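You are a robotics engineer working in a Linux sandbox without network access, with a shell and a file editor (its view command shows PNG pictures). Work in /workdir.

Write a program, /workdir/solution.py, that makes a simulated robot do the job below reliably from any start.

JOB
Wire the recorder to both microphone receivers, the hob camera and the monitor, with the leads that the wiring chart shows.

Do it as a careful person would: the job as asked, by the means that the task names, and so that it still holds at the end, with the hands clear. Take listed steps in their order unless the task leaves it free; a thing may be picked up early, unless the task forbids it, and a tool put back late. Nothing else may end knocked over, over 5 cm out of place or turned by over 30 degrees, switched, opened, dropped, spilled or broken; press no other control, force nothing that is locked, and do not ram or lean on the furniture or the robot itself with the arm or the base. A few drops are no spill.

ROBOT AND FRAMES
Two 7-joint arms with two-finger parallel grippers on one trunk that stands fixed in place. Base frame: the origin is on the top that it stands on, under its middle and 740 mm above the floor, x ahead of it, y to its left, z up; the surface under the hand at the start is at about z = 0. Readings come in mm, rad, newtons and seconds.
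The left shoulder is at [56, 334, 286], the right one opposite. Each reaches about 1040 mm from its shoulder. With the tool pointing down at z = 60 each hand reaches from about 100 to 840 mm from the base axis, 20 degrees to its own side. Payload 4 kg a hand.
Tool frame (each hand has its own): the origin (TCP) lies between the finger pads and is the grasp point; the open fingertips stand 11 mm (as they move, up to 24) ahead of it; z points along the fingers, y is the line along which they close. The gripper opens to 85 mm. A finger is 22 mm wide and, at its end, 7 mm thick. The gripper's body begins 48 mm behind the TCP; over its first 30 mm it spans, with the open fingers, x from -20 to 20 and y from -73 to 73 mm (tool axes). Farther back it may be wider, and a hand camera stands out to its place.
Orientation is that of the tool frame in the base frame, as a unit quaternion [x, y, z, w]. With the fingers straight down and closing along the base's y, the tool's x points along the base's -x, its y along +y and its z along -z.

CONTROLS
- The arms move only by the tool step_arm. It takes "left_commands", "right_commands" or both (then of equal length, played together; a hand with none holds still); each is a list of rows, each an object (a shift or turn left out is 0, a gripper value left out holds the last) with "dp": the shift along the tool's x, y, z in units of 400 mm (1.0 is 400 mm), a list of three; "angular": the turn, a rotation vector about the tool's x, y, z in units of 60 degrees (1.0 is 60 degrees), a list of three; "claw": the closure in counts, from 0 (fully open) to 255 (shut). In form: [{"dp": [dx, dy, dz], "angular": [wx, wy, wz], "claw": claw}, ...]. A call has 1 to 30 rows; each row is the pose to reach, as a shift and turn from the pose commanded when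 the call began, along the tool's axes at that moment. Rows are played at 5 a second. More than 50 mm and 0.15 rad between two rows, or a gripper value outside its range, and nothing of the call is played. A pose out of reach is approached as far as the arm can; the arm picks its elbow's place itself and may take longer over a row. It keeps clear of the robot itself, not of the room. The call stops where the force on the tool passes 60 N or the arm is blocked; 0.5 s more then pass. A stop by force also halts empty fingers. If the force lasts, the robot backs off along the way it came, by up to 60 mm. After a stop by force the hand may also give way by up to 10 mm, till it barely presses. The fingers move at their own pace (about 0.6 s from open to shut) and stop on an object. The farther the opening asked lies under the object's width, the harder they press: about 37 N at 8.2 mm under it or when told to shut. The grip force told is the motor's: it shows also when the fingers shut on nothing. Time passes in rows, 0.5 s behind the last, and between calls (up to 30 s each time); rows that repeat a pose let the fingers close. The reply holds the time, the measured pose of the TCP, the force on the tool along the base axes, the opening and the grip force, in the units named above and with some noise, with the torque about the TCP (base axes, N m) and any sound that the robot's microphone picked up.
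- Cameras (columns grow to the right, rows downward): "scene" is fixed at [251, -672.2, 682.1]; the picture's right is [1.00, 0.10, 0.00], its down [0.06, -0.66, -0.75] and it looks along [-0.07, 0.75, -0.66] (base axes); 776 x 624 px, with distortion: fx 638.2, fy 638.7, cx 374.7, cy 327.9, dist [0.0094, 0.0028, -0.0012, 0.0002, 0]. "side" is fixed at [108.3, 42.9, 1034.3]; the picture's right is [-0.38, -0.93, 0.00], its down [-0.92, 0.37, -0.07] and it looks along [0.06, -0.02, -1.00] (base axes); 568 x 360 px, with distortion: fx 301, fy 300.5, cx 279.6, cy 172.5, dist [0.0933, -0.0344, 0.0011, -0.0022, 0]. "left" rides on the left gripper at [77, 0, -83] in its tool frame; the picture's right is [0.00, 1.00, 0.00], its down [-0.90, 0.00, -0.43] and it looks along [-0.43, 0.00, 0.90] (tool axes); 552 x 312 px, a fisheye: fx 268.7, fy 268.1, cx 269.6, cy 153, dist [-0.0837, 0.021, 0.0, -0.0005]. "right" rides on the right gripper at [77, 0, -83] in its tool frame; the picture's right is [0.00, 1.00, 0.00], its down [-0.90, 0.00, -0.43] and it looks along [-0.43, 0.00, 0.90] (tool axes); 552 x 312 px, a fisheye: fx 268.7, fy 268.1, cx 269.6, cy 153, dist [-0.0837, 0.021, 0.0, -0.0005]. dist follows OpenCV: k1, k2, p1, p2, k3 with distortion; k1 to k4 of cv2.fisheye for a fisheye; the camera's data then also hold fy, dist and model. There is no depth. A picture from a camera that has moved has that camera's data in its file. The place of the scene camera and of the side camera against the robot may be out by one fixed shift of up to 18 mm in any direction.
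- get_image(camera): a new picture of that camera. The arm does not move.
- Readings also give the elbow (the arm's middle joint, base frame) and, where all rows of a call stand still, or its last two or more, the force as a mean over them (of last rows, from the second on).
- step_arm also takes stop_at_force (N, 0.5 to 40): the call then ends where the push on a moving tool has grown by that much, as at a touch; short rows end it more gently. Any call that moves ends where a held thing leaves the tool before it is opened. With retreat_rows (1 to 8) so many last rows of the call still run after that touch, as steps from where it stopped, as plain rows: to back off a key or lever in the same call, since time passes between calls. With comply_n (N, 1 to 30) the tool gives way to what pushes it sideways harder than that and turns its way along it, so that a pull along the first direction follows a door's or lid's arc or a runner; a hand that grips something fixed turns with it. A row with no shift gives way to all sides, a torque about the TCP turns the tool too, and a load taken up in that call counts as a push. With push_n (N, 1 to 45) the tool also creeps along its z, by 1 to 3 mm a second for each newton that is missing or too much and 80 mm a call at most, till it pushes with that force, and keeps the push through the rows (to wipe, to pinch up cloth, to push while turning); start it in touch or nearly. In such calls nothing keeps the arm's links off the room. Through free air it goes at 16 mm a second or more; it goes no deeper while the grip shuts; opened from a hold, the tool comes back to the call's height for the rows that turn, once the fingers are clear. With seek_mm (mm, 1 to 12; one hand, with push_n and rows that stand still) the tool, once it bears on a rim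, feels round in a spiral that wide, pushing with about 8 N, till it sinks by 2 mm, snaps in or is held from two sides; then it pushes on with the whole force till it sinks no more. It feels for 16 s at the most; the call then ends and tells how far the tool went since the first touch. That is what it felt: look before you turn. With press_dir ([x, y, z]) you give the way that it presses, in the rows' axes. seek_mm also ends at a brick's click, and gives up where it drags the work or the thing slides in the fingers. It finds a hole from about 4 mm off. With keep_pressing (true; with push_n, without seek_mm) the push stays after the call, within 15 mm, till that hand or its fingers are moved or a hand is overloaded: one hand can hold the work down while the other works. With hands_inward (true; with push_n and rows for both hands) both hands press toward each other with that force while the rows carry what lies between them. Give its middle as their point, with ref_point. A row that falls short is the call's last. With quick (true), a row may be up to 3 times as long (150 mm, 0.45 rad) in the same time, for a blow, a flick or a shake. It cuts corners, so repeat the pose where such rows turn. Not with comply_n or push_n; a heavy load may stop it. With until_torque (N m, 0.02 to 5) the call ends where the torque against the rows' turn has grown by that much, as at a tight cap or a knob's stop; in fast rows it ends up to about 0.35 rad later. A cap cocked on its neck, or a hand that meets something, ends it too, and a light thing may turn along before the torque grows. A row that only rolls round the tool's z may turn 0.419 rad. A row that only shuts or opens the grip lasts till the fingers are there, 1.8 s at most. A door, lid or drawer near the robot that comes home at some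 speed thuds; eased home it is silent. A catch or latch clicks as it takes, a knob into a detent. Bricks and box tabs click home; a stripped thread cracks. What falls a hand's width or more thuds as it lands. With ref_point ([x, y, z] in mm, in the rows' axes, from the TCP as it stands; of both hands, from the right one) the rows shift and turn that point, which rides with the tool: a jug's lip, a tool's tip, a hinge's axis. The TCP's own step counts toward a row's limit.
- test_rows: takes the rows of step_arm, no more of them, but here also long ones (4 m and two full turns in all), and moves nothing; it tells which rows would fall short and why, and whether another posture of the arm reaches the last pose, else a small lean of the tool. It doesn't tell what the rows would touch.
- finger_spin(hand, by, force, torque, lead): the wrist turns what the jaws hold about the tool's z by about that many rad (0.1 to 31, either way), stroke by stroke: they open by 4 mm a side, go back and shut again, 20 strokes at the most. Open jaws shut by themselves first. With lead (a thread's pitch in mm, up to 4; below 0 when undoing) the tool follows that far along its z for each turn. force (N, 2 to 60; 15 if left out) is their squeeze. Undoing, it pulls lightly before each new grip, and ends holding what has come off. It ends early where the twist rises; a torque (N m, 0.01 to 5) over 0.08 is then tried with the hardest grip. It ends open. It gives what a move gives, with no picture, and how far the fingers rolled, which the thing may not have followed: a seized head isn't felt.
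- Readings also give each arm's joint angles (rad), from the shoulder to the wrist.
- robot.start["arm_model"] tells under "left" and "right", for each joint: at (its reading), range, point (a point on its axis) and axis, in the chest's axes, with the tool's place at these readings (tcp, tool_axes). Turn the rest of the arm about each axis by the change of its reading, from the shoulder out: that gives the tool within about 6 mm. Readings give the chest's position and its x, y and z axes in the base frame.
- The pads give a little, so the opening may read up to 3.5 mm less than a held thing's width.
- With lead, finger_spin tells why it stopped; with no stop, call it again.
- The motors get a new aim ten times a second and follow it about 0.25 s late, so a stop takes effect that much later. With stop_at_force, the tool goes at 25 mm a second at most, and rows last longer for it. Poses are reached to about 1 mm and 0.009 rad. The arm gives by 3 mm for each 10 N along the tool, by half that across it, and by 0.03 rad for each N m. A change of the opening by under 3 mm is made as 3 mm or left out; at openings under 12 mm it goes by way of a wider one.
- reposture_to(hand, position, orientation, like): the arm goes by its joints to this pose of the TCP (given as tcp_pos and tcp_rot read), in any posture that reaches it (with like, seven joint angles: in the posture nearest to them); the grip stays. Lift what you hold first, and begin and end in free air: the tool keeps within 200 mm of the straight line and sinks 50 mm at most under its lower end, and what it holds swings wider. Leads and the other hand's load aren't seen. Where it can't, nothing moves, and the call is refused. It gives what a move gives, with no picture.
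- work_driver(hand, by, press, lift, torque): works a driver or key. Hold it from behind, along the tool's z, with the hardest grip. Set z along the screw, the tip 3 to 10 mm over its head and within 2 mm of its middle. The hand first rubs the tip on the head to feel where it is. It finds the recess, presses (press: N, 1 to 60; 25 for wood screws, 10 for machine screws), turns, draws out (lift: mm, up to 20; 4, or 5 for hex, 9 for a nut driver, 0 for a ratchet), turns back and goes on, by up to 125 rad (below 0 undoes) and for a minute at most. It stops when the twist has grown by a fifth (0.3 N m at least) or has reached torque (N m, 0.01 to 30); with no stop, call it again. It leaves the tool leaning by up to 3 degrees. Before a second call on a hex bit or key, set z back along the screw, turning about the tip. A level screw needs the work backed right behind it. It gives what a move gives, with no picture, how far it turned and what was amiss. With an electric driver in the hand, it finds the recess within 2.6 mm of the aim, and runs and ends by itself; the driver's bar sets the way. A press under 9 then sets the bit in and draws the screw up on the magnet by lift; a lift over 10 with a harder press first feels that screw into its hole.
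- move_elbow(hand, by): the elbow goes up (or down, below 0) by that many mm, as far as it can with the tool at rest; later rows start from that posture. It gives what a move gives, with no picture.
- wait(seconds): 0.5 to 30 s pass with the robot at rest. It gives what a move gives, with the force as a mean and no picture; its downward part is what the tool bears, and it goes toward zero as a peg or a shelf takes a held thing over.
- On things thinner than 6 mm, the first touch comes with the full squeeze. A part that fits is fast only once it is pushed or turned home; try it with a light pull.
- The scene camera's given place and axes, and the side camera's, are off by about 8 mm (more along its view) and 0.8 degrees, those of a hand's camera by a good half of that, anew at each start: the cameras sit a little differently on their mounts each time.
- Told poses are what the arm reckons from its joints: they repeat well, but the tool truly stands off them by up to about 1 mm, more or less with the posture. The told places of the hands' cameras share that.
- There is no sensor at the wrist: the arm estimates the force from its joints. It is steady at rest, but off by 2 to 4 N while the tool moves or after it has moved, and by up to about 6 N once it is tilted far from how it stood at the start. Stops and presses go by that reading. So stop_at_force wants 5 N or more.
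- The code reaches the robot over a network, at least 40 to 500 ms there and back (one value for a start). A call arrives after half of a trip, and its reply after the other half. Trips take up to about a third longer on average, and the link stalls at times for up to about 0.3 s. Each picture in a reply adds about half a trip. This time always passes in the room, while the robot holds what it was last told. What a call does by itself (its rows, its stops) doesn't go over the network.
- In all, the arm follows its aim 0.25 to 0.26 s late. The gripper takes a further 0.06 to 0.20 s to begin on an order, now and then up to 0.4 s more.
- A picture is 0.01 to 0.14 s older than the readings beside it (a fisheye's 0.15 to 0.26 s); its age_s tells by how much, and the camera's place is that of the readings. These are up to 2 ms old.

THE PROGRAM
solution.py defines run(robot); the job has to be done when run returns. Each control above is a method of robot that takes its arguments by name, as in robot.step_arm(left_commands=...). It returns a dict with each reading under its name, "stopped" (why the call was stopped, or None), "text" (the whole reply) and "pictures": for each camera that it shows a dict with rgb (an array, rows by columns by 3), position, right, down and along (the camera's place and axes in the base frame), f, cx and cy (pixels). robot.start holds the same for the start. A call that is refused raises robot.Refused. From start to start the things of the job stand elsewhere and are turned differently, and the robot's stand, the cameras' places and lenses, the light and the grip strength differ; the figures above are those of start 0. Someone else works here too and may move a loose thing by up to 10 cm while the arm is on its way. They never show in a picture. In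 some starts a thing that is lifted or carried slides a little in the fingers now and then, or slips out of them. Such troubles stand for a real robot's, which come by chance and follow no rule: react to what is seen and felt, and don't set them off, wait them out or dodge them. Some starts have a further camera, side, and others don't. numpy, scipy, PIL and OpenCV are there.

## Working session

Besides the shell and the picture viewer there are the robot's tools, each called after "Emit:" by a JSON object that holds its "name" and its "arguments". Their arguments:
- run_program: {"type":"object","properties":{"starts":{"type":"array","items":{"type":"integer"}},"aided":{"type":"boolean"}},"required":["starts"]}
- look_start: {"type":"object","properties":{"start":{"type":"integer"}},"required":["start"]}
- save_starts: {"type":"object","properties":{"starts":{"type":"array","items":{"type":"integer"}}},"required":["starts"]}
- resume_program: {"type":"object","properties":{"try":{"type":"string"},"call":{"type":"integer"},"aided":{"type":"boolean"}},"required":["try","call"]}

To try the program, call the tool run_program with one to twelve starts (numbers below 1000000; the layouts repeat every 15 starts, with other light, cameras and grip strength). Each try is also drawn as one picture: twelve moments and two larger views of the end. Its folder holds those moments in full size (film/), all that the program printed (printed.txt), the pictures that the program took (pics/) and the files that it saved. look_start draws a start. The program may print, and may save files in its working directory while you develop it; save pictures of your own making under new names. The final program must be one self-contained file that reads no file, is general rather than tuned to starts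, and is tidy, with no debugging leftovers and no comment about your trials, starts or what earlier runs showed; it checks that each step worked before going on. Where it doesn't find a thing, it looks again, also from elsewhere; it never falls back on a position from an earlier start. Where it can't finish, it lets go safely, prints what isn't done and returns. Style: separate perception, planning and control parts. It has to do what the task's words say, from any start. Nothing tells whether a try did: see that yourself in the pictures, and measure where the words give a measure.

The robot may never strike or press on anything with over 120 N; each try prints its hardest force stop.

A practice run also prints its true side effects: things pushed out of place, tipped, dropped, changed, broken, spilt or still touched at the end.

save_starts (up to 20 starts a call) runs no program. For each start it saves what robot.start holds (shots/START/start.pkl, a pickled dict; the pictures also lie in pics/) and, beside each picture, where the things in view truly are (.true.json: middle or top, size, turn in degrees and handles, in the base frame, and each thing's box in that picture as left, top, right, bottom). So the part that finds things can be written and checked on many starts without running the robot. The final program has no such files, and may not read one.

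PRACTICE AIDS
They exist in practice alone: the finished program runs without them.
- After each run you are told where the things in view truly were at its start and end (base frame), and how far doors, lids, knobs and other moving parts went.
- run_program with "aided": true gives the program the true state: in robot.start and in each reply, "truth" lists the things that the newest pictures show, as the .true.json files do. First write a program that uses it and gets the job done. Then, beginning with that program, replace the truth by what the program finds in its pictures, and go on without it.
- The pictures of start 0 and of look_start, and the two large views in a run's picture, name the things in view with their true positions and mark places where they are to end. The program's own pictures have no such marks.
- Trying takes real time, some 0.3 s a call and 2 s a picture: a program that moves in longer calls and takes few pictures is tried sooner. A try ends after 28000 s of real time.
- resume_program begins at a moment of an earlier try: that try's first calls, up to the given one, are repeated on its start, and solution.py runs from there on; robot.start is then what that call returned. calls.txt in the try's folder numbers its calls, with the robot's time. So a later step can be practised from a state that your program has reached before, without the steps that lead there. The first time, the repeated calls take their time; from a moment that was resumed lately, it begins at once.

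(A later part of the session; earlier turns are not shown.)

```bash
cd /workdir && cat src/3c_moves.py
```

```text
# ======================================================================================
# Planning: how to take a plug and where to bring it
# ======================================================================================

CARRY_HEIGHT = 68       # of a plug's axis, over the plugs that are already seated
STAND_OFF = 14          # of a plug's tip from its socket
TOW_LIFT = 17
FINGER_CLEARANCE = 0.7  # over the table
CRAMPED = 75            # a plug that is nearer to the devices than this is hard to take
HOVER, ABOVE, GRASP = 0, 2, 3   # places in a move's path


@dataclass
class Move:
    """One grasp and what follows it. The path ends in a socket, or where the thing is laid down again."""
    cost: float
    side: str
    posture: np.ndarray     # at the start of the path
    path: np.ndarray        # tool poses
    opening: float          # of the fingers before the grasp
    width: float            # of what they shut on
    leeway: tuple           # how much less or more they may hold
    release: float          # their opening afterwards
    plug: Plug
    held: np.ndarray        # the tool's pose in the frame of the plug, where it holds that by its body
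    socket: str

    @property
    def spot(self):
        return place(self.path[GRASP], [[0, 0, FINGERTIP]])[0, :2]


class Options(dict):
    """Named arrays with one entry for each option; one of them is its cost."""

    def __getattr__(self, name):
        return self[name]

    def __len__(self):
        return len(self["cost"])

    def pick(self, which):
        return Options({name: values[which] for name, values in self.items()})

    def cheapest(self, count, limit=np.inf):
        order = np.argsort(self.cost, kind="stable")[:count]
        return self.pick(order[self.cost[order] < limit])

    def times(self, **ranges):
        """Every option with every combination of the further values."""
        index, *values = grid(np.arange(len(self)), *ranges.values())
        return Options(self.pick(index), **dict(zip(ranges, values)))


def combinations(**ranges):
    return Options(cost=np.zeros(1)).times(**ranges)


def hold(height, lean, backward=0):
    """The tool pose that reaches down to the table round a thing at the origin, which lies that high over it.

    The fingers lean toward the thing's x axis; the camera is behind them or, with backward, before them.
    """
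    depth, tilt = height - FINGER_CLEARANCE, lean * (1 - 2 * backward)
    slope = np.maximum(np.tan(np.abs(tilt)), 1e-6)
    pad_middle = np.sign(tilt) * (np.minimum(depth / slope, 2 * FINGER_HALF) - depth * slope) / 2
    lowest_corner = shift(-np.sign(tilt) * FINGER_HALF, 0, -FINGERTIP)
    return turn("z", np.pi * backward) @ shift(-pad_middle, 0, -depth) @ pointing_down(0, tilt) @ lowest_corner


def plug_blocks(shape, pose):
    z = pose[2, 3]
    return [block_at(pose, -BODY_HALF, BODY_HALF, shape.width / 2, z + shape.height / 2, bottom=z - shape.height / 2),
            block_at(pose, BODY_HALF, BODY_HALF + shape.tip_length, shape.tip_width / 2, z + 3, bottom=z - 3),
            block_at(pose, -BODY_HALF - RELIEF, -BODY_HALF, 4, z + 4, bottom=z - 4)]


def plug_balls(shape, poses):
    """Middles and radii of balls along plugs at the poses, from the sleeve to the tip."""
    tips = BODY_HALF + np.array([0.35, 0.7, 1]) * (shape.tip_length - shape.tip_width / 2)
    return (place(poses, [(x, 0, 0) for x in (-24, -8, 8, *tips)]),
            np.array([5, *[shape.width / 2] * 2, *[shape.tip_width / 2] * 3]))


def level_gap(points, centres, radii, most=30.0):
    """How far a set of balls (..., n, 3) keeps from the points, as seen from above."""
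    distances = KDTree(points[:, :2]).query(centres[..., :2], k=[3], distance_upper_bound=most + np.max(radii))[0]
    return np.minimum(distances[..., 0] - radii, most).min(axis=-1, initial=most)


def finger_gap(points, grasps, between):
    """How far a cable's points keep from the open fingers and, if asked, from the room between them."""
    spots = place(grasps.grasp, [[0, 0, FINGERTIP]])[:, 0]
    points = points[KDTree(spots[:, :2]).query(points[:, :2])[0] < 60]
    x, y, z = np.moveaxis(place(inverse(grasps.grasp), np.vstack([points, np.full((4, 3), 1e4)])), -1, 0)
    outward = np.abs(y) - grasps.opening[:, None] / 2
    off = np.maximum.reduce([np.abs(x) - FINGER_HALF, z - FINGERTIP, outward - 7 - 0.3 * np.maximum(10 - z, 0)])
    return np.partition(off if between else np.maximum(off, -outward), 3)[:, 3] - CABLE_RADIUS


def straightened(home, jammed, socket):
    """The tool's pose at home for a plug that jammed as it had turned in the fingers.

    A jack's pin was in the hole at the jammed pose, which tells where it points from its body's middle.
    A video plug is taken to point down, as it does when its tail lay on a cable.
    """
    seat, reach = socket.pose @ shift(-BODY_HALF), BODY_HALF + socket.shape.tip_length
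    if not socket.shape.round:
        return seat @ shift(reach) @ turn("y", -rad(6)) @ shift(-reach) @ inverse(seat) @ home
    body = jammed @ inverse(home) @ seat
    depth = place(inverse(socket.pose) @ body, [[reach, 0, 0]])[0, 0]
    x, y, z = place(inverse(body) @ socket.pose, [[depth, 0, 0]])[0]
    return seat @ shift(0, -y, 0) @ turn("y", np.clip(np.arctan2(z, x), -0.15, 0.15)) @ inverse(seat) @ home


def shortfall(gaps, least, wanted, weight):
    """The cost of passing closer than wanted; under the least gap it can't be done."""
    return np.where(gaps < least, np.inf, weight * np.clip((wanted - gaps) / (wanted - least), 0, 1))


def tilt_cost(lean):
    """Leaning back a little holds a plug best and keeps the hand off the devices."""
    return np.interp(np.degrees(lean), (-40, -10, 0, 10, 15, 20, 30, 40), (2.0, 0.7, 0.3, 0, 0.05, 0.2, 0.8, 1.6))


class Grasper:
    """Lists the ways to take one plug, by its body or by its cable, with what is in the hand's way as costs.

    A grasp's own awkwardness is part of its cost. Its anchor is the pose of the thing once it is held.
    """

    def __init__(self, plug, table, solid, failed, near):
        self.plug = plug
        self.solid = solid
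        self.failed = failed
        self.near = near
        self.loose = [part for other in table.plugs for part in plug_blocks(other.shape, other.pose)]
        self.cables = table.cable_points()
        self.foreign = table.cable_points(without=plug)
        self.guesswork = 0 if plug.sure else 6

    def across(self):
        """Grasps across the plug's body. One that is askew turns the plug as the fingers shut, or holds it so."""
        plug, shape = self.plug, self.plug.shape
        grasps = combinations(
            askew=rad(np.arange(-45, 46, 15)), lean=rad([-40, -30, -20, -10, 0, 5, 10, 15, 20, 30, 40]),
            backward=(0, 1), along=(-4, -9, 2, 9, 31) if shape.round else (-4, -9, 2, 9), play=(13, 8))
        askew, lean, along = grasps.askew, grasps.lean, grasps.along
        depth = 10 if shape is VIDEO_ON_EDGE else shape.height
        grasps["held"] = shift(along, 0, (shape.height - depth) / 2) @ hold(depth / 2, lean, grasps.backward)
        grasps["anchor"] = plug.pose @ shift(along) @ turn("z", askew) @ shift(-along)
        grasps["grasp"] = grasps.anchor @ grasps.held
        grasps["width"] = np.where(along > BODY_HALF, shape.tip_width, shape.width)
        grasps["opening"] = (grasps.width + grasps.play + 2 * FINGER_HALF * np.abs(np.sin(askew))) / np.cos(askew)
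        grasps["under"] = np.full(len(grasps), 2.5)
        grasps["over"] = np.where(askew == 0, 1.8, grasps.opening - grasps.width - 2)
        grasps["awkward"] = (tilt_cost(lean) + 0.8 * grasps.backward + np.minimum(0.1 * np.abs(along + 4), 1.6)
                             + np.interp(np.abs(askew), rad([0, 15, 45]), (0, 0.9, 3.2)) + 0.08 * (13 - grasps.play)
                             + self.guesswork)
        jammed = (askew != 0) & (gap(self.solid, *plug_balls(shape, grasps.anchor)) < 3)
        weak = (shape is VIDEO_ON_EDGE) & (np.abs(lean) > rad(25))
        grasps = self._rate(grasps.pick((grasps.opening < 64) & ~jammed & ~weak)).cheapest(None)
        kinds = np.column_stack([grasps.askew, grasps.lean, grasps.backward, grasps.along < 5])
        return grasps.pick(np.unique(kinds, axis=0, return_index=True)[1])

    def end_to_end(self):
        """Grasps of a video plug between its tip and a rear corner; they need no room at its side."""
        plug, slant = self.plug, rad(8)
        grasps = combinations(side=(-1, 1), lean=rad([0, 6, 12]), backward=(0, 1), width=(44.5,), opening=(55,),
                              under=(25,), over=(8,))
        corner = shift(-BODY_HALF, 5.8 * grasps.side) @ turn("z", -grasps.side * (slant + np.pi / 2))
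        pad = hold(plug.shape.height / 2, grasps.lean, grasps.backward)
        edge = place(pad, [(way * FINGER_HALF, 0, FINGERTIP) for way in (-1, 1)])[..., 0].max(axis=1)
        grasps["held"] = corner @ shift(-edge, grasps.side * (grasps.width / 2 - 0.7)) @ pad
        grasps["anchor"] = np.tile(plug.pose, (len(grasps), 1, 1))
        grasps["grasp"] = grasps.anchor @ grasps.held
        grasps["awkward"] = 3 + 0.3 * grasps.backward + 3 * grasps.lean + self.guesswork
        return self._rate(grasps)

    def by_cable(self):
        cable = self.plug.cable
        grasps = combinations(index=np.arange(2, len(cable) - 2, 3), askew=rad([-45, -25, 0, 25, 45]),
                              lean=rad([-33, -22, -10, 0, 10, 22, 33]), backward=(0, 1),
                              width=(2 * CABLE_RADIUS,), under=(2.5,), over=(0.6,))
        index, askew = grasps.index, grasps.askew
        forward = cable[index - 2] - cable[index + 2]
        heading = np.arctan2(forward[:, 1], forward[:, 0])
        grasps["anchor"] = shift(*cable[index].T, CABLE_RADIUS) @ turn("z", heading + askew)
        grasps["grasp"] = grasps.anchor @ hold(CABLE_RADIUS, grasps.lean, grasps.backward)
        grasps["opening"] = (20 + 14 * np.abs(np.sin(askew))) / np.cos(askew)
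        grasps["awkward"] = (0.8 + 1.2 * askew ** 2 + 5 * grasps.lean ** 2 + 0.2 * grasps.backward
                             + index * CABLE_STEP / 120)
        return self._rate(grasps)

    def _rate(self, grasps):
        """Adds to the grasps' costs what is in the hand's way, and drops those that can't be done."""
        if self.near is not None:
            grasps = grasps.pick(np.linalg.norm(grasps.anchor[:, :2, 3] - self.near, axis=1) < 45)
        balls = hand_balls(grasps.grasp, grasps.opening)
        grasps["cost"] = (grasps.awkward + shortfall(gap(self.solid, balls, HAND_RADII), 3, 12, 1.5)
                          + shortfall((balls[..., 2] - HAND_RADII)[:, BULK].min(axis=1), 8, 15, 0.5)
                          + shortfall(gap(self.loose, balls[:, TIPS], HAND_RADII[TIPS]), 1, 5, 1.2))
        grasps = grasps.pick(np.isfinite(grasps.cost))
        if len(grasps) and not self.plug.socket:
            cable_gap = np.minimum(finger_gap(self.cables, grasps, False) + 1, finger_gap(self.foreign, grasps, True))
            grasps["cost"] = grasps.cost + np.interp(cable_gap, (-4, -1, 1, 4), (8, 2.5, 0.7, 0))
        for failed in self.failed:
            step = inverse(failed) @ grasps.grasp
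            same_place, same_turn = np.linalg.norm(step[:, :3, 3], axis=1) < 15, np.trace(step, axis1=1, axis2=2) > 3.9
            grasps["cost"] = grasps.cost + same_place * (1 + 1.2 * same_turn)
        return grasps


class MovePlanner:
    """Chooses the next move for a lead.

    A plug goes straight into a socket where that can be done. Otherwise it is first brought
    to a better place, by its body or, where the fingers have no room there, by its cable.
    One that stands on its edge is laid flat, and one that is only part way in is put in anew.
    """
    DETOUR = 4.0        # the cost of bringing a plug to a better place first

    def __init__(self, room, table, sockets):
        self.room = room
        self.table = table
        self.sockets = sockets
        self.failed = []            # grasps that did not work
        self.dead_ends = {colour: [] for colour in table.shapes}    # poses that its plugs had to be moved from
        self.rolled = {}            # for each lead, which way a plug of it was last rolled off its edge
        self.crossed = {}           # for a lead whose ends were laid crosswise: the way from the lower plug
                                    # to the upper one, and whether that was the left one before

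    def best_move(self, plugs, names, starts, near=None, make_way=()):
        """The cheapest move for one of the plugs and one of the named sockets, or None.

        starts gives each arm's posture and what its use costs. With near, the arm already
        hovers over that spot: the move begins at its posture, and with a grasp close by.
        With make_way, the plug is to be taken away from before those sockets, but its lead is not to be finished.
        """
        self.solid = self.room.fixed() + [part for plug in self.table.inserted.values() if plug not in plugs
                                          for part in plug_blocks(plug.shape, plug.pose)]
        self.lanes = [block_at(self.sockets[name].pose, -150, 0, 45, 50) for name in make_way]
        self.starts, self.near, self.best = starts, near, None
        graspers = [Grasper(plug, self.table, self.solid, self.failed, near) for plug in plugs]
        across = {grasper.plug: grasper.across() for grasper in graspers}
        for plug, grasps in across.items():
            if plug.socket:
                self._consider(plug, self._out_and_in(plug, grasps), plug.socket)
            elif plug.shape is not VIDEO_ON_EDGE and (not make_way or len(names) == 2):
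                for name in names:
                    self._consider(plug, self._into_socket(plug, grasps, name, names), name)
        for grasper in [grasper for grasper in graspers if not grasper.plug.socket]:
            plug = grasper.plug
            for grasps in [across[plug], grasper.end_to_end()] if plug.shape is VIDEO else [across[plug]]:
                if len(grasps) and self._limit(plug) > self.DETOUR:
                    self._consider(plug, self._to_better_place(plug, grasps, names))
            if self._limit(plug) > self.DETOUR + 1 and len(pinches := grasper.by_cable()):
                self._consider(plug, self._tows(plug, pinches, names))
        return self.best

    def way_back(self, move, pose):
        """Tool poses that take what the hand holds back along its way, the last one down on the table.

        A plug is laid on the best place near that way; a cable is let down where it is.
        """
        way = move.path[GRASP + 1:-1]
        way = way[np.argmin(np.linalg.norm(way[:, :3, 3] - pose[:3, 3], axis=1))::-1]
        if move.held is None:
            return [pose, shift(z=move.path[GRASP][2, 3] - pose[2, 3]) @ pose]
        index, back = grid(np.arange(len(way)), (15, 40, 65))
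        over = shift(-back) @ way[index]
        down = shift(z=move.plug.shape.height / 2 - (over @ inverse(move.held))[:, 2, 3]) @ over
< truncated lines 275-380 >
...    rising = shift(*offsets.T[..., None], np.linspace(0, height - plug.pose[2, 3], 7)) @ plug.pose
        balls, radii = plug_balls(plug.shape, rising)
        cover = level_gap(self._cables_over(plug, 5), balls[:, 0, 2:], radii[2:], most=3)
        pushed = gap(self._loose(but=plug), balls[:, 0], radii + 8, most=0)
        best = np.argmax(gap(self.solid, balls, radii, most=9).min(axis=1) + 0.6 * cover + 0.2 * pushed - 0.05 * length)
        return offsets[best], length[best] / 40 + np.interp(cover[best], (-3, 1), (8, 0))

    def _carry(self, plug, options, goal):
        """Poses of a held plug that gets clear, rises, and swings to the goal in a slight bow; adds their cost."""
        offset, cover_cost = self._slide_out(plug, options.height.max(initial=0))
        first, last = options.anchor[:, :2, 3] + offset, goal[..., :2, 3]
        heading, low = heading_of(options.anchor), plug.pose[2, 3]
        swing = wrap(heading_of(goal) - heading)
        poses = [shift(*first.T, z) @ turn("z", heading) for z in (low + 4, (low + options.height) / 2)]
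        for share in np.linspace(0, 1, 10):
            x, y = (first + share * (last - first)).T
            poses.append(shift(x - options.bulge * np.sin(np.pi * share), y, options.height)
                         @ turn("z", heading + share * swing) @ turn("x", share * options.roll))
        balls, radii = plug_balls(plug.shape, np.stack(poses[1:], axis=1))
        cost = cover_cost + shortfall(gap(self.solid, balls, radii).min(axis=1, initial=60), 2, 8, 0.5)
        for height in np.unique(options.height):
            these = options.height == height
            crossing = level_gap(self._cables_over(plug, height - 12), balls[these, 3:, 1::2], 14, most=5).min(axis=1)
            cost[these] += np.interp(crossing, (-6, 5), (1.5, 0))
        options["cost"] = options.cost + cost
        return poses

    def _into_socket(self, plug, grasps, name, names):
        shape, socket = plug.shape, self.sockets[name]
        options = grasps.pick((np.abs(grasps.askew) < rad(35)) & (grasps.lean > rad(-5)) & (grasps.along < 5)).times(
            roll=rad([0, -15, 15, -30, 30] if shape.round else [0]), bulge=(0, 40, -35, 80), aside=(0, 35),
            height=(CARRY_HEIGHT,))
        options["cost"] = (options.cost + 1.6 * np.abs(options.roll) + np.abs(options.bulge) / 130 + options.aside / 150
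                           + np.linalg.norm(socket.pose[:2, 3] - plug.place) / 300 + self._twist(plug, name, names)
                           + 2 * (np.abs(options.askew) > rad(20)) + 6 * (not plug.sure))
        options = options.cheapest(1500, self._limit(plug))
        before = socket.pose @ shift(-BODY_HALF - shape.tip_length - STAND_OFF)
        entering = [pose @ turn("x", options.roll) for pose in (before, socket.pose @ shift(-BODY_HALF))]
        return self._with_path(options, self._carry(plug, options, before) + entering)

    def _out_and_in(self, plug, grasps):
        options = grasps.pick((grasps.askew == 0) & (grasps.lean > rad(-5)) & (grasps.along < 5)).times(aside=(0, 35))
        home = self.sockets[plug.socket].pose @ shift(-BODY_HALF)
        return self._with_path(options, [home @ shift(-plug.shape.tip_length - STAND_OFF), home])

    def _with_path(self, options, plug_poses):
        options["path"] = np.stack(self._approach(options) + [pose @ options.held for pose in plug_poses], axis=1)
        options["release"] = options.width + 12
        options["tether"] = np.full(len(options), CABLE_LENGTH + RELIEF)
        return options

    def _can_insert(self, side, name, held):
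        """Whether the arm has a posture in which it holds a plug so before the socket."""
        arm, socket = self.room.arms[side], self.sockets[name]
        rolls = turn("x", rad([-25, 0, 25] if socket.shape.round else [0]))
        poses = socket.pose @ shift(-BODY_HALF - socket.shape.tip_length - STAND_OFF) @ rolls @ held
        postures = arm.postures_for(poses[arm.in_reach(poses)])[2]
        return len(postures) > 0 and (self.room.link_gap(side, postures, []) > 15).any()

    def _readiness(self, plug, poses, names):
        """What it would cost to take the plug from each of the poses to one of the sockets, roughly."""
        shape, loose = self.table.shapes[plug.colour], self._loose(but=plug)
        body, radii = plug_balls(shape, poses)
        cheapest = 11 - gap(self.solid, body, radii, most=100) / 30
        for lean in rad([0, 10, 25]):
            held = shift(-4) @ hold(shape.height / 2, lean)
            grasps = poses @ held
            balls = hand_balls(grasps, shape.width + 13)
            cost = (tilt_cost(lean) + shortfall(gap(self.solid, balls, HAND_RADII), 4, 35, 2.5)
                    + shortfall(gap(loose, balls[:, TIPS], HAND_RADII[TIPS]), 2, 25, 2))
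            for (side, arm), name in itertools.product(self.room.arms.items(), names):
                if self._can_insert(side, name, held):
                    margin = np.minimum(arm.reach_margin(grasps), arm.reach_margin(shift(z=48) @ grasps @ shift(z=-48)))
                    far = np.linalg.norm(poses[:, :2, 3] - self.sockets[name].pose[:2, 3], axis=1) / 500
                    cheapest = np.minimum(cheapest, cost + far + np.interp(margin, (-150, 0, 20), (8, 3.5, 0)))
        cover = level_gap(self.table.cable_points(without=plug), body, radii + np.array([3, 14, 8, 0, 0, 0]), most=15)
        return (cheapest + shortfall(gap(self.solid + loose, body, radii), 2, 15, 1)
                + np.interp(cover, (-8, 2, 15), (5, 1.2, 0)) + np.interp(gap(self.lanes, body, radii), (-5, 20), (8, 0))
                + np.interp(poses[:, 0, 3], (20, 50, 90), (20, 4, 0))
                + 0.8 * np.maximum(np.abs(heading_of(poses)) - 1.6, 0)
                + self._entangling(plug, poses) + self._retracing(plug, poses))

    def _retracing(self, plug, poses):
        """The cost of laying the plug much as it lies now, or as it has lain to no avail."""
        ends = np.array([plug.pose, *self.dead_ends[plug.colour]])
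        apart = np.hypot(np.linalg.norm(poses[:, None, :2, 3] - ends[:, :2, 3], axis=2),
                         50 * wrap(heading_of(poses)[:, None] - heading_of(ends)))
        return np.interp(apart, (15, 55), (2.5, 0)).sum(axis=1)

    def _to_better_place(self, plug, grasps, names):
        """Lays the plug down elsewhere.

        One on its edge is rolled so far that it falls flat when it is let go. A cable that is twisted or in tight
        bends would stand it up again, so it is best laid with its lead stretched out, and rolled each way in turn.
        """
        on_edge, twin = plug.shape is VIDEO_ON_EDGE, self.table.twin(plug)
        x, y, swing = grid(self.table.ground.front - np.arange(60, 201, 20), np.arange(-200, 201, 20),
                           rad(np.arange(-100, 101, 20)))
        height = plug.shape.height / 2 + 2 * on_edge
        goals = shift(x, plug.place[1] + y, height) @ turn("z", heading_of(plug.pose) + swing)
        distance = np.linalg.norm(goals[:, :2, 3] - plug.place, axis=1)
        places = Options(goal=goals, cost=self._readiness(plug, goals, names) + distance / 100 + 0.6 * np.abs(swing))
        if on_edge and twin and twin.socket:
            stretch = np.linalg.norm(goals[:, :2, 3] - twin.place, axis=1)
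            places["cost"] = places.cost + np.maximum(330 - stretch, 0) / 60
        if self.table.draped(plug.colour):
            slack = (goals[:, :2, 3] - plug.place) @ unit(plug.cable[-1] - plug.place)
            places["cost"] = places.cost + np.maximum(slack + 30, 0) / 15
        places = places.cheapest(200)
        options = grasps.times(choice=np.arange(len(places)), roll=rad([-48, 48] if on_edge else [0]), bulge=(0,),
                               aside=(0, 35), height=(36, CARRY_HEIGHT))
        options["cost"] = (self.DETOUR + options.cost - 0.5 * options.awkward + places.cost[options.choice]
                           + options.aside / 150 + (options.height - 36) / 100
                           + 3 * (options.roll * self.rolled.get(plug.colour, 0) > 0))
        options = options.cheapest(6000, self._limit(plug))
        goal = places.goal[options.choice]
        return self._with_path(options, self._carry(plug, options, goal) + [goal @ turn("x", options.roll)])

    def _rate_pulls(self, plug, index, pulls, names):
        """What each of the pulls at a point of the plug's cable is worth, by where and past what it brings the plug.

        A short piece of cable is stiff enough to take the plug along sideways or to push it; a long one only draws it.
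        """
        back, length = unit(plug.cable[index] - plug.place), index * CABLE_STEP + BODY_HALF + RELIEF
        drawn = np.maximum(pulls @ back, 0)[:, None]
        stiffness = np.interp(length, (80, 130, 190), (0.95, 0.8, 0.4))
        moved = np.maximum(drawn - 20, 0) * back + stiffness * (pulls - drawn * back)
        passed = shift(*(moved.T[..., None] * np.linspace(0, 1, 7))) @ plug.pose
        gaps = gap(self.solid + self._loose(but=plug), *plug_balls(plug.shape, passed), most=3)
        return (self._readiness(plug, passed[:, -1], names) + np.interp(gaps[:, 0] - gaps.min(axis=1), (0, 8), (0, 4))
                + np.linalg.norm(pulls - moved, axis=1) / 40 + np.maximum(-unit(pulls) @ back, 0) * length / 30)

    def _tows(self, plug, grasps, names):
        grasps = grasps.cheapest(None)
        grasps = grasps.pick(np.array([np.sum(grasps.index[:k] == index) < 5 for k, index in enumerate(grasps.index)]))
        length, angle = grid((50, 75, 100, 135, 170), rad(np.arange(0, 360, 15)))
        pulls = length[:, None] * np.column_stack([np.cos(angle), np.sin(angle)])
        indices, of_grasp = np.unique(grasps.index, return_inverse=True)
        rating = np.array([self._rate_pulls(plug, index, pulls, names) for index in indices])
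        options = Options(grasps, row=of_grasp).times(choice=np.arange(len(pulls)), aside=(0, 35), release=(36,))
        options["cost"] = (self.DETOUR + options.cost + rating[options.row, options.choice]
                           + length[options.choice] / 150 + options.aside / 150)
        options = options.cheapest(4000, self._limit(plug))
        pull = pulls[options.choice]
        lifted = [shift(*(share * pull).T, TOW_LIFT) @ options.grasp for share in np.linspace(0, 1, 7)]
        tips = place(np.stack(lifted[1:], axis=1), [[0, 0, FINGERTIP]])[:, :, 0]
        crossing = level_gap(self._cables_over(plug, TOW_LIFT - 3), tips, 16, most=5)
        options["cost"] = options.cost + np.interp(crossing, (-6, 5), (4, 0)) * (1 + np.maximum(-pull[:, 0], 0) / 50)
        options["path"] = np.stack(self._approach(options) + lifted + [shift(z=2 - TOW_LIFT) @ lifted[-1]], axis=1)
        options["tether"] = CABLE_LENGTH - options.index * CABLE_STEP
        return options

    # ---- the choice

    def _consider(self, plug, options, name=None):
        """Checks the options, the cheapest first, until none of the rest can beat the best move so far."""
        options = options.cheapest(None)
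        reachable = np.array([self.room.arms[side].in_reach(options.path).all(axis=1) for side in self.starts])
        options = options.pick(reachable.any(axis=0))
        for first in range(0, len(options), 60):
            some = options.pick(slice(first, first + 60))
            if some.cost[0] + 0.5 >= self._limit(plug):
                return
            some["cost"] = some.cost + self._rate_path(plug, some, name)
            some = some.cheapest(None, self._limit(plug))
            for side in self.starts:
                self._assign(plug, some.pick(self.room.arms[side].in_reach(some.path).all(axis=1)), side, name)

    def _rate_path(self, plug, options, name):
        """What the hand passes on its way, what hides the spot from its camera, and how taut the lead gets."""
        path = options.path
        openings = np.where(np.arange(path.shape[1]) <= GRASP, options.opening[:, None], options.width[:, None])
        openings[:, -1] = options.release
        balls = hand_balls(path, openings)
        gaps = gap(self.solid, balls, HAND_RADII)
        sight = np.linspace(options.anchor[:, :3, 3], (path[:, HOVER] @ CAMERA_ON_TOOL)[:, :3, 3], 12, axis=1)
        cost = (shortfall(gaps[:, HOVER], 16, 25, 0.3) + shortfall(gaps[:, HOVER + 1:-1].min(axis=1), 3, 10, 0.6)
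                + shortfall(gaps[:, -1], 2, 8, 0.8) + np.interp(gap(self.solid, sight[:, 1:], 0), (0, 10), (1.2, 0)))
        if name is None:
            cost += shortfall(gap(self._loose(but=plug), balls[:, -1, TIPS], HAND_RADII[TIPS]), 1, 6, 1)
        twin = self.table.twin(plug)
        if twin and twin.socket:
            slack = options.tether[:, None] - np.linalg.norm(path[:, GRASP:, :2, 3] - twin.tail[:2], axis=2)
            cost += np.where(slack.min(axis=1) < np.minimum(slack[:, 0] - 15, 70), np.inf, 0)
        return cost

    def _assign(self, plug, options, side, name):
        """Tries the options with one arm, in every posture that it could begin them in."""
        arm = self.room.arms[side]
        now, surcharge = self.starts[side]
        if not len(options):
            return
        reach = arm.reach_margin(options.path[:, GRASP:]).min(axis=1)
        options["cost"] = options.cost + np.interp(reach, (0, 20), (2, 0))
        if self.near is None:
            index, swivel, postures = arm.postures_for(options.path[:, HOVER])
            costs = options.cost[index] + surcharge + 0.5 * np.abs(swivel) + travel_cost(now, postures)
        else:
            index = np.arange(len(options))
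            postures, _ = arm.settle(np.tile(now, (len(options), 1)), options.path[:, HOVER], rounds=4)
            change = np.abs(postures - now).max(axis=1)
            costs = options.cost + np.where(change < 0.6, change, np.inf)
        tried = Options(index=index, posture=postures, cost=costs).cheapest(None, self._limit(plug))
        if not len(tried):
            return
        steps, sound = arm.follow(tried.posture, options.path[tried.index])
        sound &= np.abs(np.diff(steps, axis=1)).max(axis=(1, 2)) < 0.6
        near_limits = shortfall(arm.joint_margin(steps).min(axis=1), 0.15, 0.45, 1.2)
        tried["cost"] = np.where(sound, tried.cost + near_limits, np.inf)
        tried = Options(tried, steps=steps).cheapest(60, self._limit(plug))
        gaps = self.room.link_gap(side, tried.steps, self.room.parked(opposite(side))).min(axis=1, initial=60)
        tried["cost"] = tried.cost + shortfall(gaps, 15, 50, 1.0)
        tried = tried.cheapest(1, self._limit(plug))
        if len(tried):
            option = options.pick(tried.index[0])
            self.best = Move(tried.cost[0] + self._out_of_turn(plug), side, tried.posture[0], option.path,
                             option.opening, option.width, (option.under, option.over), option.release, plug,
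                             option.get("held"), name)
```

```bash
cd /workdir && cat src/5_job.py src/4_control.py
```

```text
# ======================================================================================
# The job
# ======================================================================================

class Survey:
    """Finds and names the sockets, calibrates the hand cameras on them and reads the chart."""

    def __init__(self, arms):
        self.arms = arms
        self.pictures = []
        self.sightings = []

    def _look(self, side, target, heading, distance):
        picture = self.arms.look(*views(target, heading, 35, distance), sides=(side,))
        if picture:
            self.pictures.append(picture)
            self.sightings += find_plates(picture)

    def find_sockets(self):
        for side, y, distance in (("right", -170, 300), ("left", 170, 300), ("left", 500, 300), ("right", -500, 300),
                                  ("right", -80, 240), ("right", 120, 240), ("left", 350, 240), ("left", 650, 240)):
            self._look(side, (np.mean(SEARCH_RANGE), y, SOCKET_HEIGHT), 0, distance)
            sockets = name_sockets(locate_sockets(self.sightings))
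            if sockets:
                self.arms.room.set_devices(sockets)
                return sockets
        raise Setback("the sockets were not all found")

    def calibrate(self, side, sockets):
        """Looks at the sockets within the arm's reach from both sides and from the front."""
        base = self.arms.models[side].base
        places = np.array([socket.pose[:3, 3] for socket in sockets.values()])
        middle = places.mean(axis=0)
        middle[1] = np.clip((middle[1] + base[1]) / 2, places[:, 1].min() + 100, places[:, 1].max() - 100)
        for heading, distance in ((35, 230), (0, 210), (-35, 230))[::1 if side == "left" else -1]:
            self._look(side, middle, heading, distance)

    def read_chart(self, sockets):
        x, y, _ = sockets["CAM"].pose[:3, 3] + [CHART_BEHIND, 0, 0]
        for beside, distance in ((0, 450), (150, 430), (-150, 430), (0, 560)):
            picture = self.arms.look(*views((x, y + beside, 200), 0, 65, distance))
            colours = picture and read_chart(picture, x)
            if colours:
                return dict(zip(colours, CHART_ROWS))
        raise Setback("the wiring chart could not be read")

    def run(self):
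        """Gives the sockets by name, and the names of each lead's two sockets by its colour."""
        sockets = self.find_sockets()
        self.calibrate("left", sockets)
        leads = self.read_chart(sockets)
        self.calibrate("right", sockets)
        sockets = name_sockets(locate_sockets(self.sightings)) or sockets
        self.arms.room.set_devices(sockets)
        measure_ground(self.pictures, sockets)
        return sockets, leads


class Wiring:
    """Plugs in one lead after the other, looking at the table anew before every move."""
    ROUNDS = 4
    MOVES_FOR_A_LEAD = 12   # in each round
    CLEARING_MOVES = 3      # to get another lead's plugs away from a lead's sockets
    STANDING_OUT = 2.7      # a plug that is further out than this is not home

    def __init__(self, arms, sockets, leads):
        self.arms = arms
        self.sockets = sockets
        self.leads = leads
        self.colours = {name: colour for colour, names in leads.items() for name in names}
        self.table = Table(sockets, {colour: sockets[names[0]].shape for colour, names in leads.items()})
        self.planner = MovePlanner(arms.room, self.table, sockets)
        self.seated = set()     # sockets whose plug was heard to snap in and is seen to be home
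        self.clearing_left = dict.fromkeys(leads, self.CLEARING_MOVES)

    def open_sockets(self, colour):
        return [name for name in self.leads[colour] if name not in self.seated]

    def inspect(self, names):
        """Looks at the sockets from close by, and once more from the side at those that don't seem right."""
        for heading in (0, 30):
            waiting, names = sorted(names, key=lambda name: self.sockets[name].pose[1, 3]), []
            while waiting:
                places = np.array([self.sockets[name].pose[:3, 3] for name in waiting])
                count = np.sum(places[:, 1] < places[0, 1] + 150)
                picture = self.arms.look(*views(places[:count].mean(axis=0), heading, 15, 180 + 12 * count))
                for name in waiting[:count]:
                    out = picture and self.table.inspect(picture, name, self.colours[name])
                    if out is None or out > self.STANDING_OUT:
                        names.append(name)
                waiting = waiting[count:]
        self.seated -= set(names)

    def _look_down(self, x, y, distance):
        picture = self.arms.look(*views((x, y, 0), 0, 0, distance))
        if picture:
            self.table.add(picture)

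    def find_plugs(self, colour):
        """Looks down from both sides of where the lead was last seen, then from elsewhere, then along its cable."""
        table = self.table
        y = table.last_seen.get(colour, np.mean([self.sockets[name].pose[1, 3] for name in self.leads[colour]]))
        way = 1 if self.arms.working_hand.pose[1, 3] < y else -1
        spots = ((130, -100), (130, 100), (130, -260), (130, 260), (210, 0), (60, 0), (130, -450), (130, 450))
        for number, (before, beside) in enumerate(spots):
            well_seen = all(plug.sure and table.baseline(plug) > 110 for plug in table.loose(colour))
            if not table.missing(colour) and (well_seen or number > 3):
                break
            self._look_down(table.ground.front - before, y + way * beside, 400)
        for _ in range(4):
            if table.missing(colour) and (spot := table.unexplored(colour)) is not None:
                self._look_down(*spot[:2], 220)
        return table.loose(colour)

    def tasks(self, colour):
        """What could be moved next for the lead, the most pressing first, as plugs with the sockets to make way for.

        Another lead's plug that lies close before one of its sockets would later be out of the fingers' reach.
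        """
        names = self.open_sockets(colour)
        part_way = [self.table.inserted[name] for name in names if name in self.table.inserted]
        places = np.array([self.sockets[name].pose[:2, 3] for name in names])
        in_the_way = [plug for plug in self.table.plugs if plug.colour != colour and self.open_sockets(plug.colour)
                      and (np.abs(plug.place - places) < CRAMPED - 10).all(axis=1).any()]
        clearing = [([plug], names) for plug in in_the_way if self.clearing_left[colour] > 0]
        return [([plug], ()) for plug in part_way] + clearing + [(self.table.loose(colour), ())]

    def choose(self, colour):
        for plugs, make_way in self.tasks(colour):
            names = self.open_sockets(plugs[0].colour if plugs else colour)
            move = self.planner.best_move(plugs, names, self.arms.starts(), make_way=make_way)
            if move:
                return move, make_way
        return None, ()

    def _hover(self, move):
        try:
            return self.arms.go(move.side, move.posture)
        except Setback:
            self.planner.note_failure(move)
            raise

    def plan(self, colour):
        """Chooses a move, brings the hand over its spot, and settles the move from a close look."""
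        self.find_plugs(colour)
        for tolerance in (2, 4, np.inf):
            move, make_way = self.choose(colour)
            if move is None:
                return None
            hand = self._hover(move)
            if move.plug.socket:
                return move
            self.table.add(hand.picture())
            plugs = list(filter(move.plug.is_at, self.table.plugs))
            if not plugs:
                self.table.forget(but_last=True)
                raise Setback("a plug no longer lies where it was seen")
            settled = self.planner.best_move(plugs, self.open_sockets(move.plug.colour), {move.side: (hand.posture, 0)},
                                             near=move.spot, make_way=make_way)
            if settled and settled.cost < move.cost + tolerance:
                self.clearing_left[colour] -= bool(make_way)
                return settled
            self.planner.failed.append(move.path[GRASP])
        return None

    def carry_out(self, move):
        handling = Handling(self.arms.hands[move.side], move)
        heard_before = len(self.arms.link.sounds)
        touched = {move.plug.socket} - {None}
        try:
            handling.take()
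            handling.carry()
            if move.socket:
                touched.add(move.socket)
                handling.plug_in(self.sockets[move.socket])
                self.seated.add(move.socket)
            else:
                handling.lay_down()
        except Setback:
            self.planner.note_failure(move)
            if handling.holding:
                touched = {move.plug.socket} - {None}
                handling.put_back(self.planner.way_back(move, handling.hand.pose))
            raise
        finally:
            if handling.taken and not touched:
                self.planner.note_shift(move, handling.hand.pose)
            self.table.note_width(move.plug, handling.felt_width)
            self.table.forget()
            self._withdraw(handling)
            if "pop" in self.arms.link.sounds[heard_before:]:
                touched |= set(self.table.inserted)
            self.inspect(touched)

    def _withdraw(self, handling):
        try:
            handling.let_go(self.arms.room)
        except Setback as setback:
            print(f"On letting go, {setback}.")

    def wire(self, colour):
        impasses = 0
        for _ in range(self.MOVES_FOR_A_LEAD):
            if not self.open_sockets(colour) or impasses == 2:
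                return
            try:
                move = self.plan(colour)
                if move:
                    self.carry_out(move)
                else:
                    impasses += 1
                    self.table.forget()
            except Setback as setback:
                print(f"The {colour} lead: {setback}.")

    def order(self):
        """The leads in the job's order; of the two microphones', the one with a plug nearer the devices goes first."""
        first, second, *rest = self.leads
        nearness = {colour: max((plug.place[0] for plug in self.find_plugs(colour)), default=0)
                    for colour in (first, second)}
        return sorted(nearness, key=nearness.get, reverse=True) + rest

    def run(self):
        colours = self.order()
        for _ in range(self.ROUNDS):
            for colour in colours:
                self.wire(colour)
            self.inspect(self.seated)
            if len(self.seated) == len(self.sockets):
                return


def run(robot):
    arms = Arms(robot)
    wiring = None
    try:
        arms.rise()
        wiring = Wiring(arms, *Survey(arms).run())
        wiring.run()
    except Setback as setback:
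        print(f"Stopped: {setback}.")
    finally:
        arms.retire()
    missing = [name for row in CHART_ROWS for name in row if wiring is None or name not in wiring.seated]
    if missing:
        print(f"Not done: no plug is home in {', '.join(missing)}.")
    else:
        print("All four leads are plugged in at both ends.")


# ======================================================================================
# Control
# ======================================================================================

class Refusal(Setback):
    """The robot turned a call down, and nothing moved."""


class Link:
    """The line to the robot, with its latest readings."""

    def __init__(self, robot):
        self.robot = robot
        self.reading = robot.start
        self.sounds = []        # a snap for each plug that went home, a pop for each that came out

    def ask(self, name, **arguments):
        try:
            return getattr(self.robot, name)(**arguments)
        except self.robot.Refused as refusal:
            raise Refusal(f"{name} was refused: {refusal}") from refusal

    def act(self, name, **arguments):
        self.reading = self.ask(name, **arguments)
        self.sounds += re.findall("snap|pop", str(self.reading.get("heard")))
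        return self.reading


class Hand:
    """One arm with its gripper and camera."""
    CLAW_COUNTS = ((0, 22, 38.4, 85.3), (255, 190, 140, 0))

    def __init__(self, link, side):
        self.link = link
        self.side = side
        self.camera = Camera(link.reading["pictures"][side], self.pose)

    def _read(self, name):
        return np.array(self.link.reading[f"{self.side}_{name}"], float)

    @property
    def pose(self):
        return frame(self._read("tcp_pos"), Rotation.from_quat(self._read("tcp_rot")).as_matrix())

    @property
    def posture(self):
        return self._read("joint angles")

    @property
    def width(self):
        return float(self._read("width"))

    def picture(self):
        self.link.act("wait", seconds=0.5)
        shot = self.link.ask("get_image", camera=self.side)["pictures"][self.side]
        return Picture(shot["rgb"], self.camera, self.pose)

    def _rows(self, poses, stride, start=None):
        """Rows of step_arm that pass through the poses, at most stride mm apart."""
        start = self.pose if start is None else start
        origin, rows = inverse(start), []
        for last, pose in zip([start, *poses], poses):
            distance, angle = separation(last, pose)
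            count = max(1, int(np.ceil(max(distance / stride, angle / 0.12))))
            for share in np.arange(1, count + 1) / count:
                step = origin @ blend(last, pose, share)
                spin = Rotation.from_matrix(step[:3, :3]).as_rotvec()
                rows.append({"dp": (step[:3, 3] / 400).tolist(), "angular": (spin / rad(60)).tolist()})
        return rows

    def _step(self, rows, **options):
        return self.link.act("step_arm", **{f"{self.side}_commands": rows}, **options)

    def can_glide(self, poses):
        rows = self._rows(poses, np.inf)[:30]
        return "fall short" not in self.link.ask("test_rows", **{f"{self.side}_commands": rows})["text"]

    def glide(self, poses, stride=35, **guard):
        """Moves the tool through the poses on straight lines and makes sure that it arrived."""
        poses = list(poses)
        while poses:
            count = max(n for n in range(1, len(poses) + 1) if n == 1 or len(self._rows(poses[:n], stride)) < 30)
            for way in (poses[:count], poses[count - 1:count]):
                rows = self._rows(way, stride)
                stopped = self._step(rows + rows[-1:], **guard)["stopped"]
                distance, angle = separation(self.pose, way[-1])
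                if stopped or distance < 3 and angle < 0.04:
                    break
            if stopped or distance > 5 or angle > 0.06:
                raise Setback(f"the {self.side} hand did not arrive ({stopped or f'{distance:.0f} mm short'})")
            poses = poses[count:]

    def feel(self, pose, force, stride=4):
        """Moves slowly toward the pose until something pushes back; tells whether it did.

        Where the tool falls short without a stop, its aim is taken back to where it is.
        """
        stride = max(stride, separation(self.pose, pose)[0] / 29)
        stopped = self._step(self._rows([pose], stride), stop_at_force=force)["stopped"]
        if not stopped and separation(self.pose, pose)[0] > 5:
            self._step(self._rows([self.pose], 20, start=pose))
        return bool(stopped)

    def seek(self, direction, tip, force):
        """Feels round for a hole and pushes into it. The tool gives way about the tip, a point in its own frame."""
        self._step([{}] * 10, push_n=force, seek_mm=5, press_dir=(self.pose[:3, :3].T @ direction).tolist(),
                   ref_point=tip.tolist())

    def open_to(self, width):
        """Sets the opening; 0 shuts the fingers on whatever is between them."""
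        self._step([{"claw": int(round(np.interp(width, *self.CLAW_COUNTS)))}] * 2)

    def repose(self, arm, way, stretch):
        """Goes through the postures by the joints, in stretches short enough to keep to the planned line."""
        for posture in way:
            count = int(np.ceil(np.abs(posture - self.posture).max() / stretch))
            for like in np.linspace(self.posture, posture, count + 1)[1:]:
                pose = arm.pose(like)
                orientation = Rotation.from_matrix(pose[:3, :3]).as_quat()
                stopped = self.link.act("reposture_to", hand=self.side, position=pose[:3, 3].tolist(),
                                        orientation=orientation.tolist(), like=like.tolist())["stopped"]
                if stopped or separation(self.pose, pose)[0] > 15:
                    raise Setback(f"the {self.side} arm did not arrive ({stopped or 'out of reach'})")


class Arms:
    """Moves one arm at a time through free air, with the other parked at its own side."""

    def __init__(self, robot):
        self.link = Link(robot)
        self.hands = {side: Hand(self.link, side) for side in SIDES}
        self.models = {side: ArmModel(robot.start, side) for side in SIDES}
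        self.room = Room(self.models)
        self.cameras = [block(x, y, z, bottom=z) for x, y, z in
                        (shot["position"] for name, shot in robot.start["pictures"].items() if name not in SIDES)]
        self.router = Router(self.room)
        self.parked = set()

    @property
    def working_hand(self):
        return self.hands[min(SIDES, key=self.change_cost)]

    def rise(self):
        """Lifts both hands off their starting places, up and away from the chart."""
        for hand in self.hands.values():
            x, _, z = hand.pose[:3, 3]
            hand.glide([shift(min(0, 380 - x), 0, max(0, 400 - z)) @ hand.pose], stride=45)
            hand.open_to(TRAVEL_OPENING)

    def _obstacle(self, side):
        return self.room.arm_blocks(side, self.hands[side].posture)

    def _travel(self, side, posture):
        hand, others = self.hands[side], self._obstacle(opposite(side))
        try:
            hand.repose(self.models[side], self.router.route(side, hand.posture, posture, others), stretch=0.7)
        except Refusal:
            hand.repose(self.models[side], self.router.route(side, hand.posture, posture, others), stretch=0.25)

    def park(self, side):
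        """Brings the hand out to the arm's own side, and away from the fixed cameras."""
        if side in self.parked:
            return
        x, y, _ = self.models[side].base
        forward, outward, heading = grid((-100, 0, 120, 240), (330, 240), rad(np.arange(0, 360, 30)))
        poses = shift(x + forward, y + np.sign(y) * outward, 400) @ pointing_down(heading, 0)
        hiding = 1 - gap(self.cameras, hand_balls(poses, TRAVEL_OPENING), HAND_RADII, most=150) / 150
        costs = 3 * hiding + (330 - outward) / 100 + np.abs(forward - 60) / 200
        others = self._obstacle(opposite(side))
        posture = self.router.best_posture(side, self.hands[side].posture, poses, costs, others)[1]
        if posture is None:
            raise Setback(f"no place to park the {side} arm")
        self._travel(side, posture)
        self.parked.add(side)

    def go(self, side, posture):
        self.park(opposite(side))
        self.parked.discard(side)
        self._travel(side, posture)
        return self.hands[side]

    def retire(self):
        """Leaves both hands well clear of the work."""
        for side in sorted(SIDES, key=lambda side: self.hands[side].pose[2, 3]):
            try:
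                self.park(side)
            except Setback as setback:
                print(f"The {side} arm stays where it is: {setback}.")

    def starts(self):
        """Each arm's posture, with what it costs to change over to that arm."""
        return {side: (hand.posture, self.change_cost(side)) for side, hand in self.hands.items()}

    def change_cost(self, side):
        return 1.0 if side in self.parked and opposite(side) not in self.parked else 0.0

    def look(self, poses, costs, sides=SIDES):
        """Takes a picture from the best of the tool poses that an arm can reach, or gives None."""
        options = [(*self.router.best_posture(side, self.hands[side].posture, poses, costs + self.change_cost(side),
                                              self.room.parked(opposite(side))), side) for side in sides]
        for _, posture, side in sorted(options, key=lambda option: option[0]):
            try:
                if posture is not None:
                    return self.go(side, posture).picture()
            except Setback as setback:
                print(f"No look with the {side} hand: {setback}.")
        return None


class Handling:
    """Carries out a move with one hand, which already hovers over its spot."""
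    SNAG = 11           # a pull of so many N on the cable ends a carry
    UNPLUG = 25         # the same while a plug is drawn out of its socket
    PUSH = 30           # on a plug that is to go home
    GIVE = 35           # the arm may have to aim so many mm beyond home to push that hard

    def __init__(self, hand, move):
        self.hand = hand
        self.move = move
        self.path = move.path
        self.taken = False
        self.felt_width = 0

    @property
    def holding(self):
        return self.taken and self.hand.width > 2

    def _check_hold(self, square=False):
        """Makes sure by their opening that the fingers hold the thing, and if asked that they hold it squarely."""
        under, over = self.move.leeway
        if not -under < self.hand.width - self.move.width < (1.8 if square else over):
            raise Setback(f"the fingers hold {self.hand.width:.1f} mm instead of {self.move.width:.1f} mm")

    def take(self):
        """Feels its way down to the table, shuts the fingers and makes sure of what they hold."""
        hand, grasp = self.hand, self.path[GRASP]
        hand.open_to(self.move.opening)
        if not hand.can_glide(self.path[:GRASP + 1]):
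            raise Setback("the hand can't reach down there")
        hand.glide(self.path[:ABOVE + 1], stride=25)
        height = hand.pose[2, 3] - grasp[2, 3] + 1.2 if hand.feel(shift(z=-5) @ grasp, force=6) else 0
        if height > 4.5:
            raise Setback(f"the fingers met something {height:.0f} mm too early")
        hand.glide([shift(z=height) @ grasp])
        hand.open_to(0)
        self.felt_width = hand.width
        self.path = shift(z=hand.pose[2, 3] - grasp[2, 3]) @ self.path
        self._check_hold()
        self.taken = True
        self._check_hold(square=bool(self.move.socket))

    def carry(self):
        """Goes along the path up to its last step."""
        pull = self.UNPLUG if self.move.plug.socket else self.SNAG
        self.hand.glide(self.path[GRASP + 1:-1], stride=22, stop_at_force=pull)
        self._check_hold()

    def lay_down(self):
        if self.hand.feel(self.path[-1], force=7) and self.hand.pose[2, 3] > self.path[-1][2, 3] + 6:
            raise Setback("something lies in the place that was to be free")

    def put_back(self, way):
        """Goes back as far as the cable lets it, and feels its way down from there."""
        try:
            self.hand.glide(way[:-1], stride=22, stop_at_force=self.SNAG)
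        finally:
            self.hand.feel(shift(z=way[-1][2, 3] - self.hand.pose[2, 3]) @ self.hand.pose, force=7)

    def plug_in(self, socket):
        """From just before the socket's mouth, feels the plug in and pushes till it snaps home."""
        hand, plug, home = self.hand, self.move.plug, self.path[-1]
        seat = socket.pose @ shift(-BODY_HALF)
        stand_off = socket.shape.tip_length + STAND_OFF
        picture = hand.picture()
        ahead = find_along(picture, plug.colour, plug.shape, seat @ shift(-stand_off), np.arange(-10, 10.1, 0.5))
        if ahead is None:
            raise Setback("the plug has shifted in the fingers")
        if sleeve_darkness(picture, seat @ shift(ahead - stand_off)) < 0.1:
            raise Setback("the plug is back to front")
        for _ in range(3):
            depth = self._push_home(socket, home)
            if depth is None:
                return
            jammed = hand.pose
            if depth > 4:
                home = straightened(home, jammed, socket)
            outward = -seat[:3, 0]
            hand.glide([shift(*((depth + 8) * outward)) @ jammed, shift(*(stand_off * outward)) @ home], stride=6)
            self._check_hold(square=True)
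        raise Setback("the plug did not go home")

    def _push_home(self, socket, home):
        """Gives None once the plug has snapped in, else how deep its tip got."""
        hand, inward, length = self.hand, socket.pose[:3, 0], socket.shape.tip_length
        heard_before = len(hand.link.sounds)

        def snapped():
            return "snap" in hand.link.sounds[heard_before:]

        def depth():
            return length + (hand.pose[:3, 3] - home[:3, 3]) @ inward

        touched = hand.feel(shift(*(8 * inward)) @ home, force=7) or snapped()
        if touched and not snapped() and depth() < 9:
            hand.seek(inward, place(inverse(home) @ socket.pose, [[length, 0, 0]])[0], self.PUSH)
            if snapped():
                return None
        if touched and depth() > 2:
            hand.feel(shift(*((length - depth() + self.GIVE) * inward)) @ hand.pose, self.PUSH, stride=2)
        return None if snapped() else depth()

    def let_go(self, room):
        """Opens the fingers and draws them out upward between their pads' planes, then also away from the devices.

        There they spread and narrow to shed any cable that has caught behind a pad, and feel that they are free.
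        """
        hand = self.hand
        hand.open_to(max(hand.width + 10, self.move.release if self.taken else self.move.opening))
        closing = hand.pose[:3, 1]
        clear = shift(*(28 * unit(np.array([0, 0, 1]) - closing[2] * closing))) @ hand.pose
        back = 15 if self.move.socket and clear[2, 3] > self.path[-1][2, 3] + 15 else 0
        above = shift(-back, 0, max(125 - clear[2, 3], 25)) @ clear
        hand.glide([clear])
        for _ in range(3):
            hand.feel(above, force=self.SNAG)
            hand.open_to(room.widest_opening(hand.pose, hand.width))
            hand.open_to(TRAVEL_OPENING)
            if not hand.feel(shift(z=55) @ above, force=self.SNAG):
                return
        raise Setback("something holds the fingers back")
```

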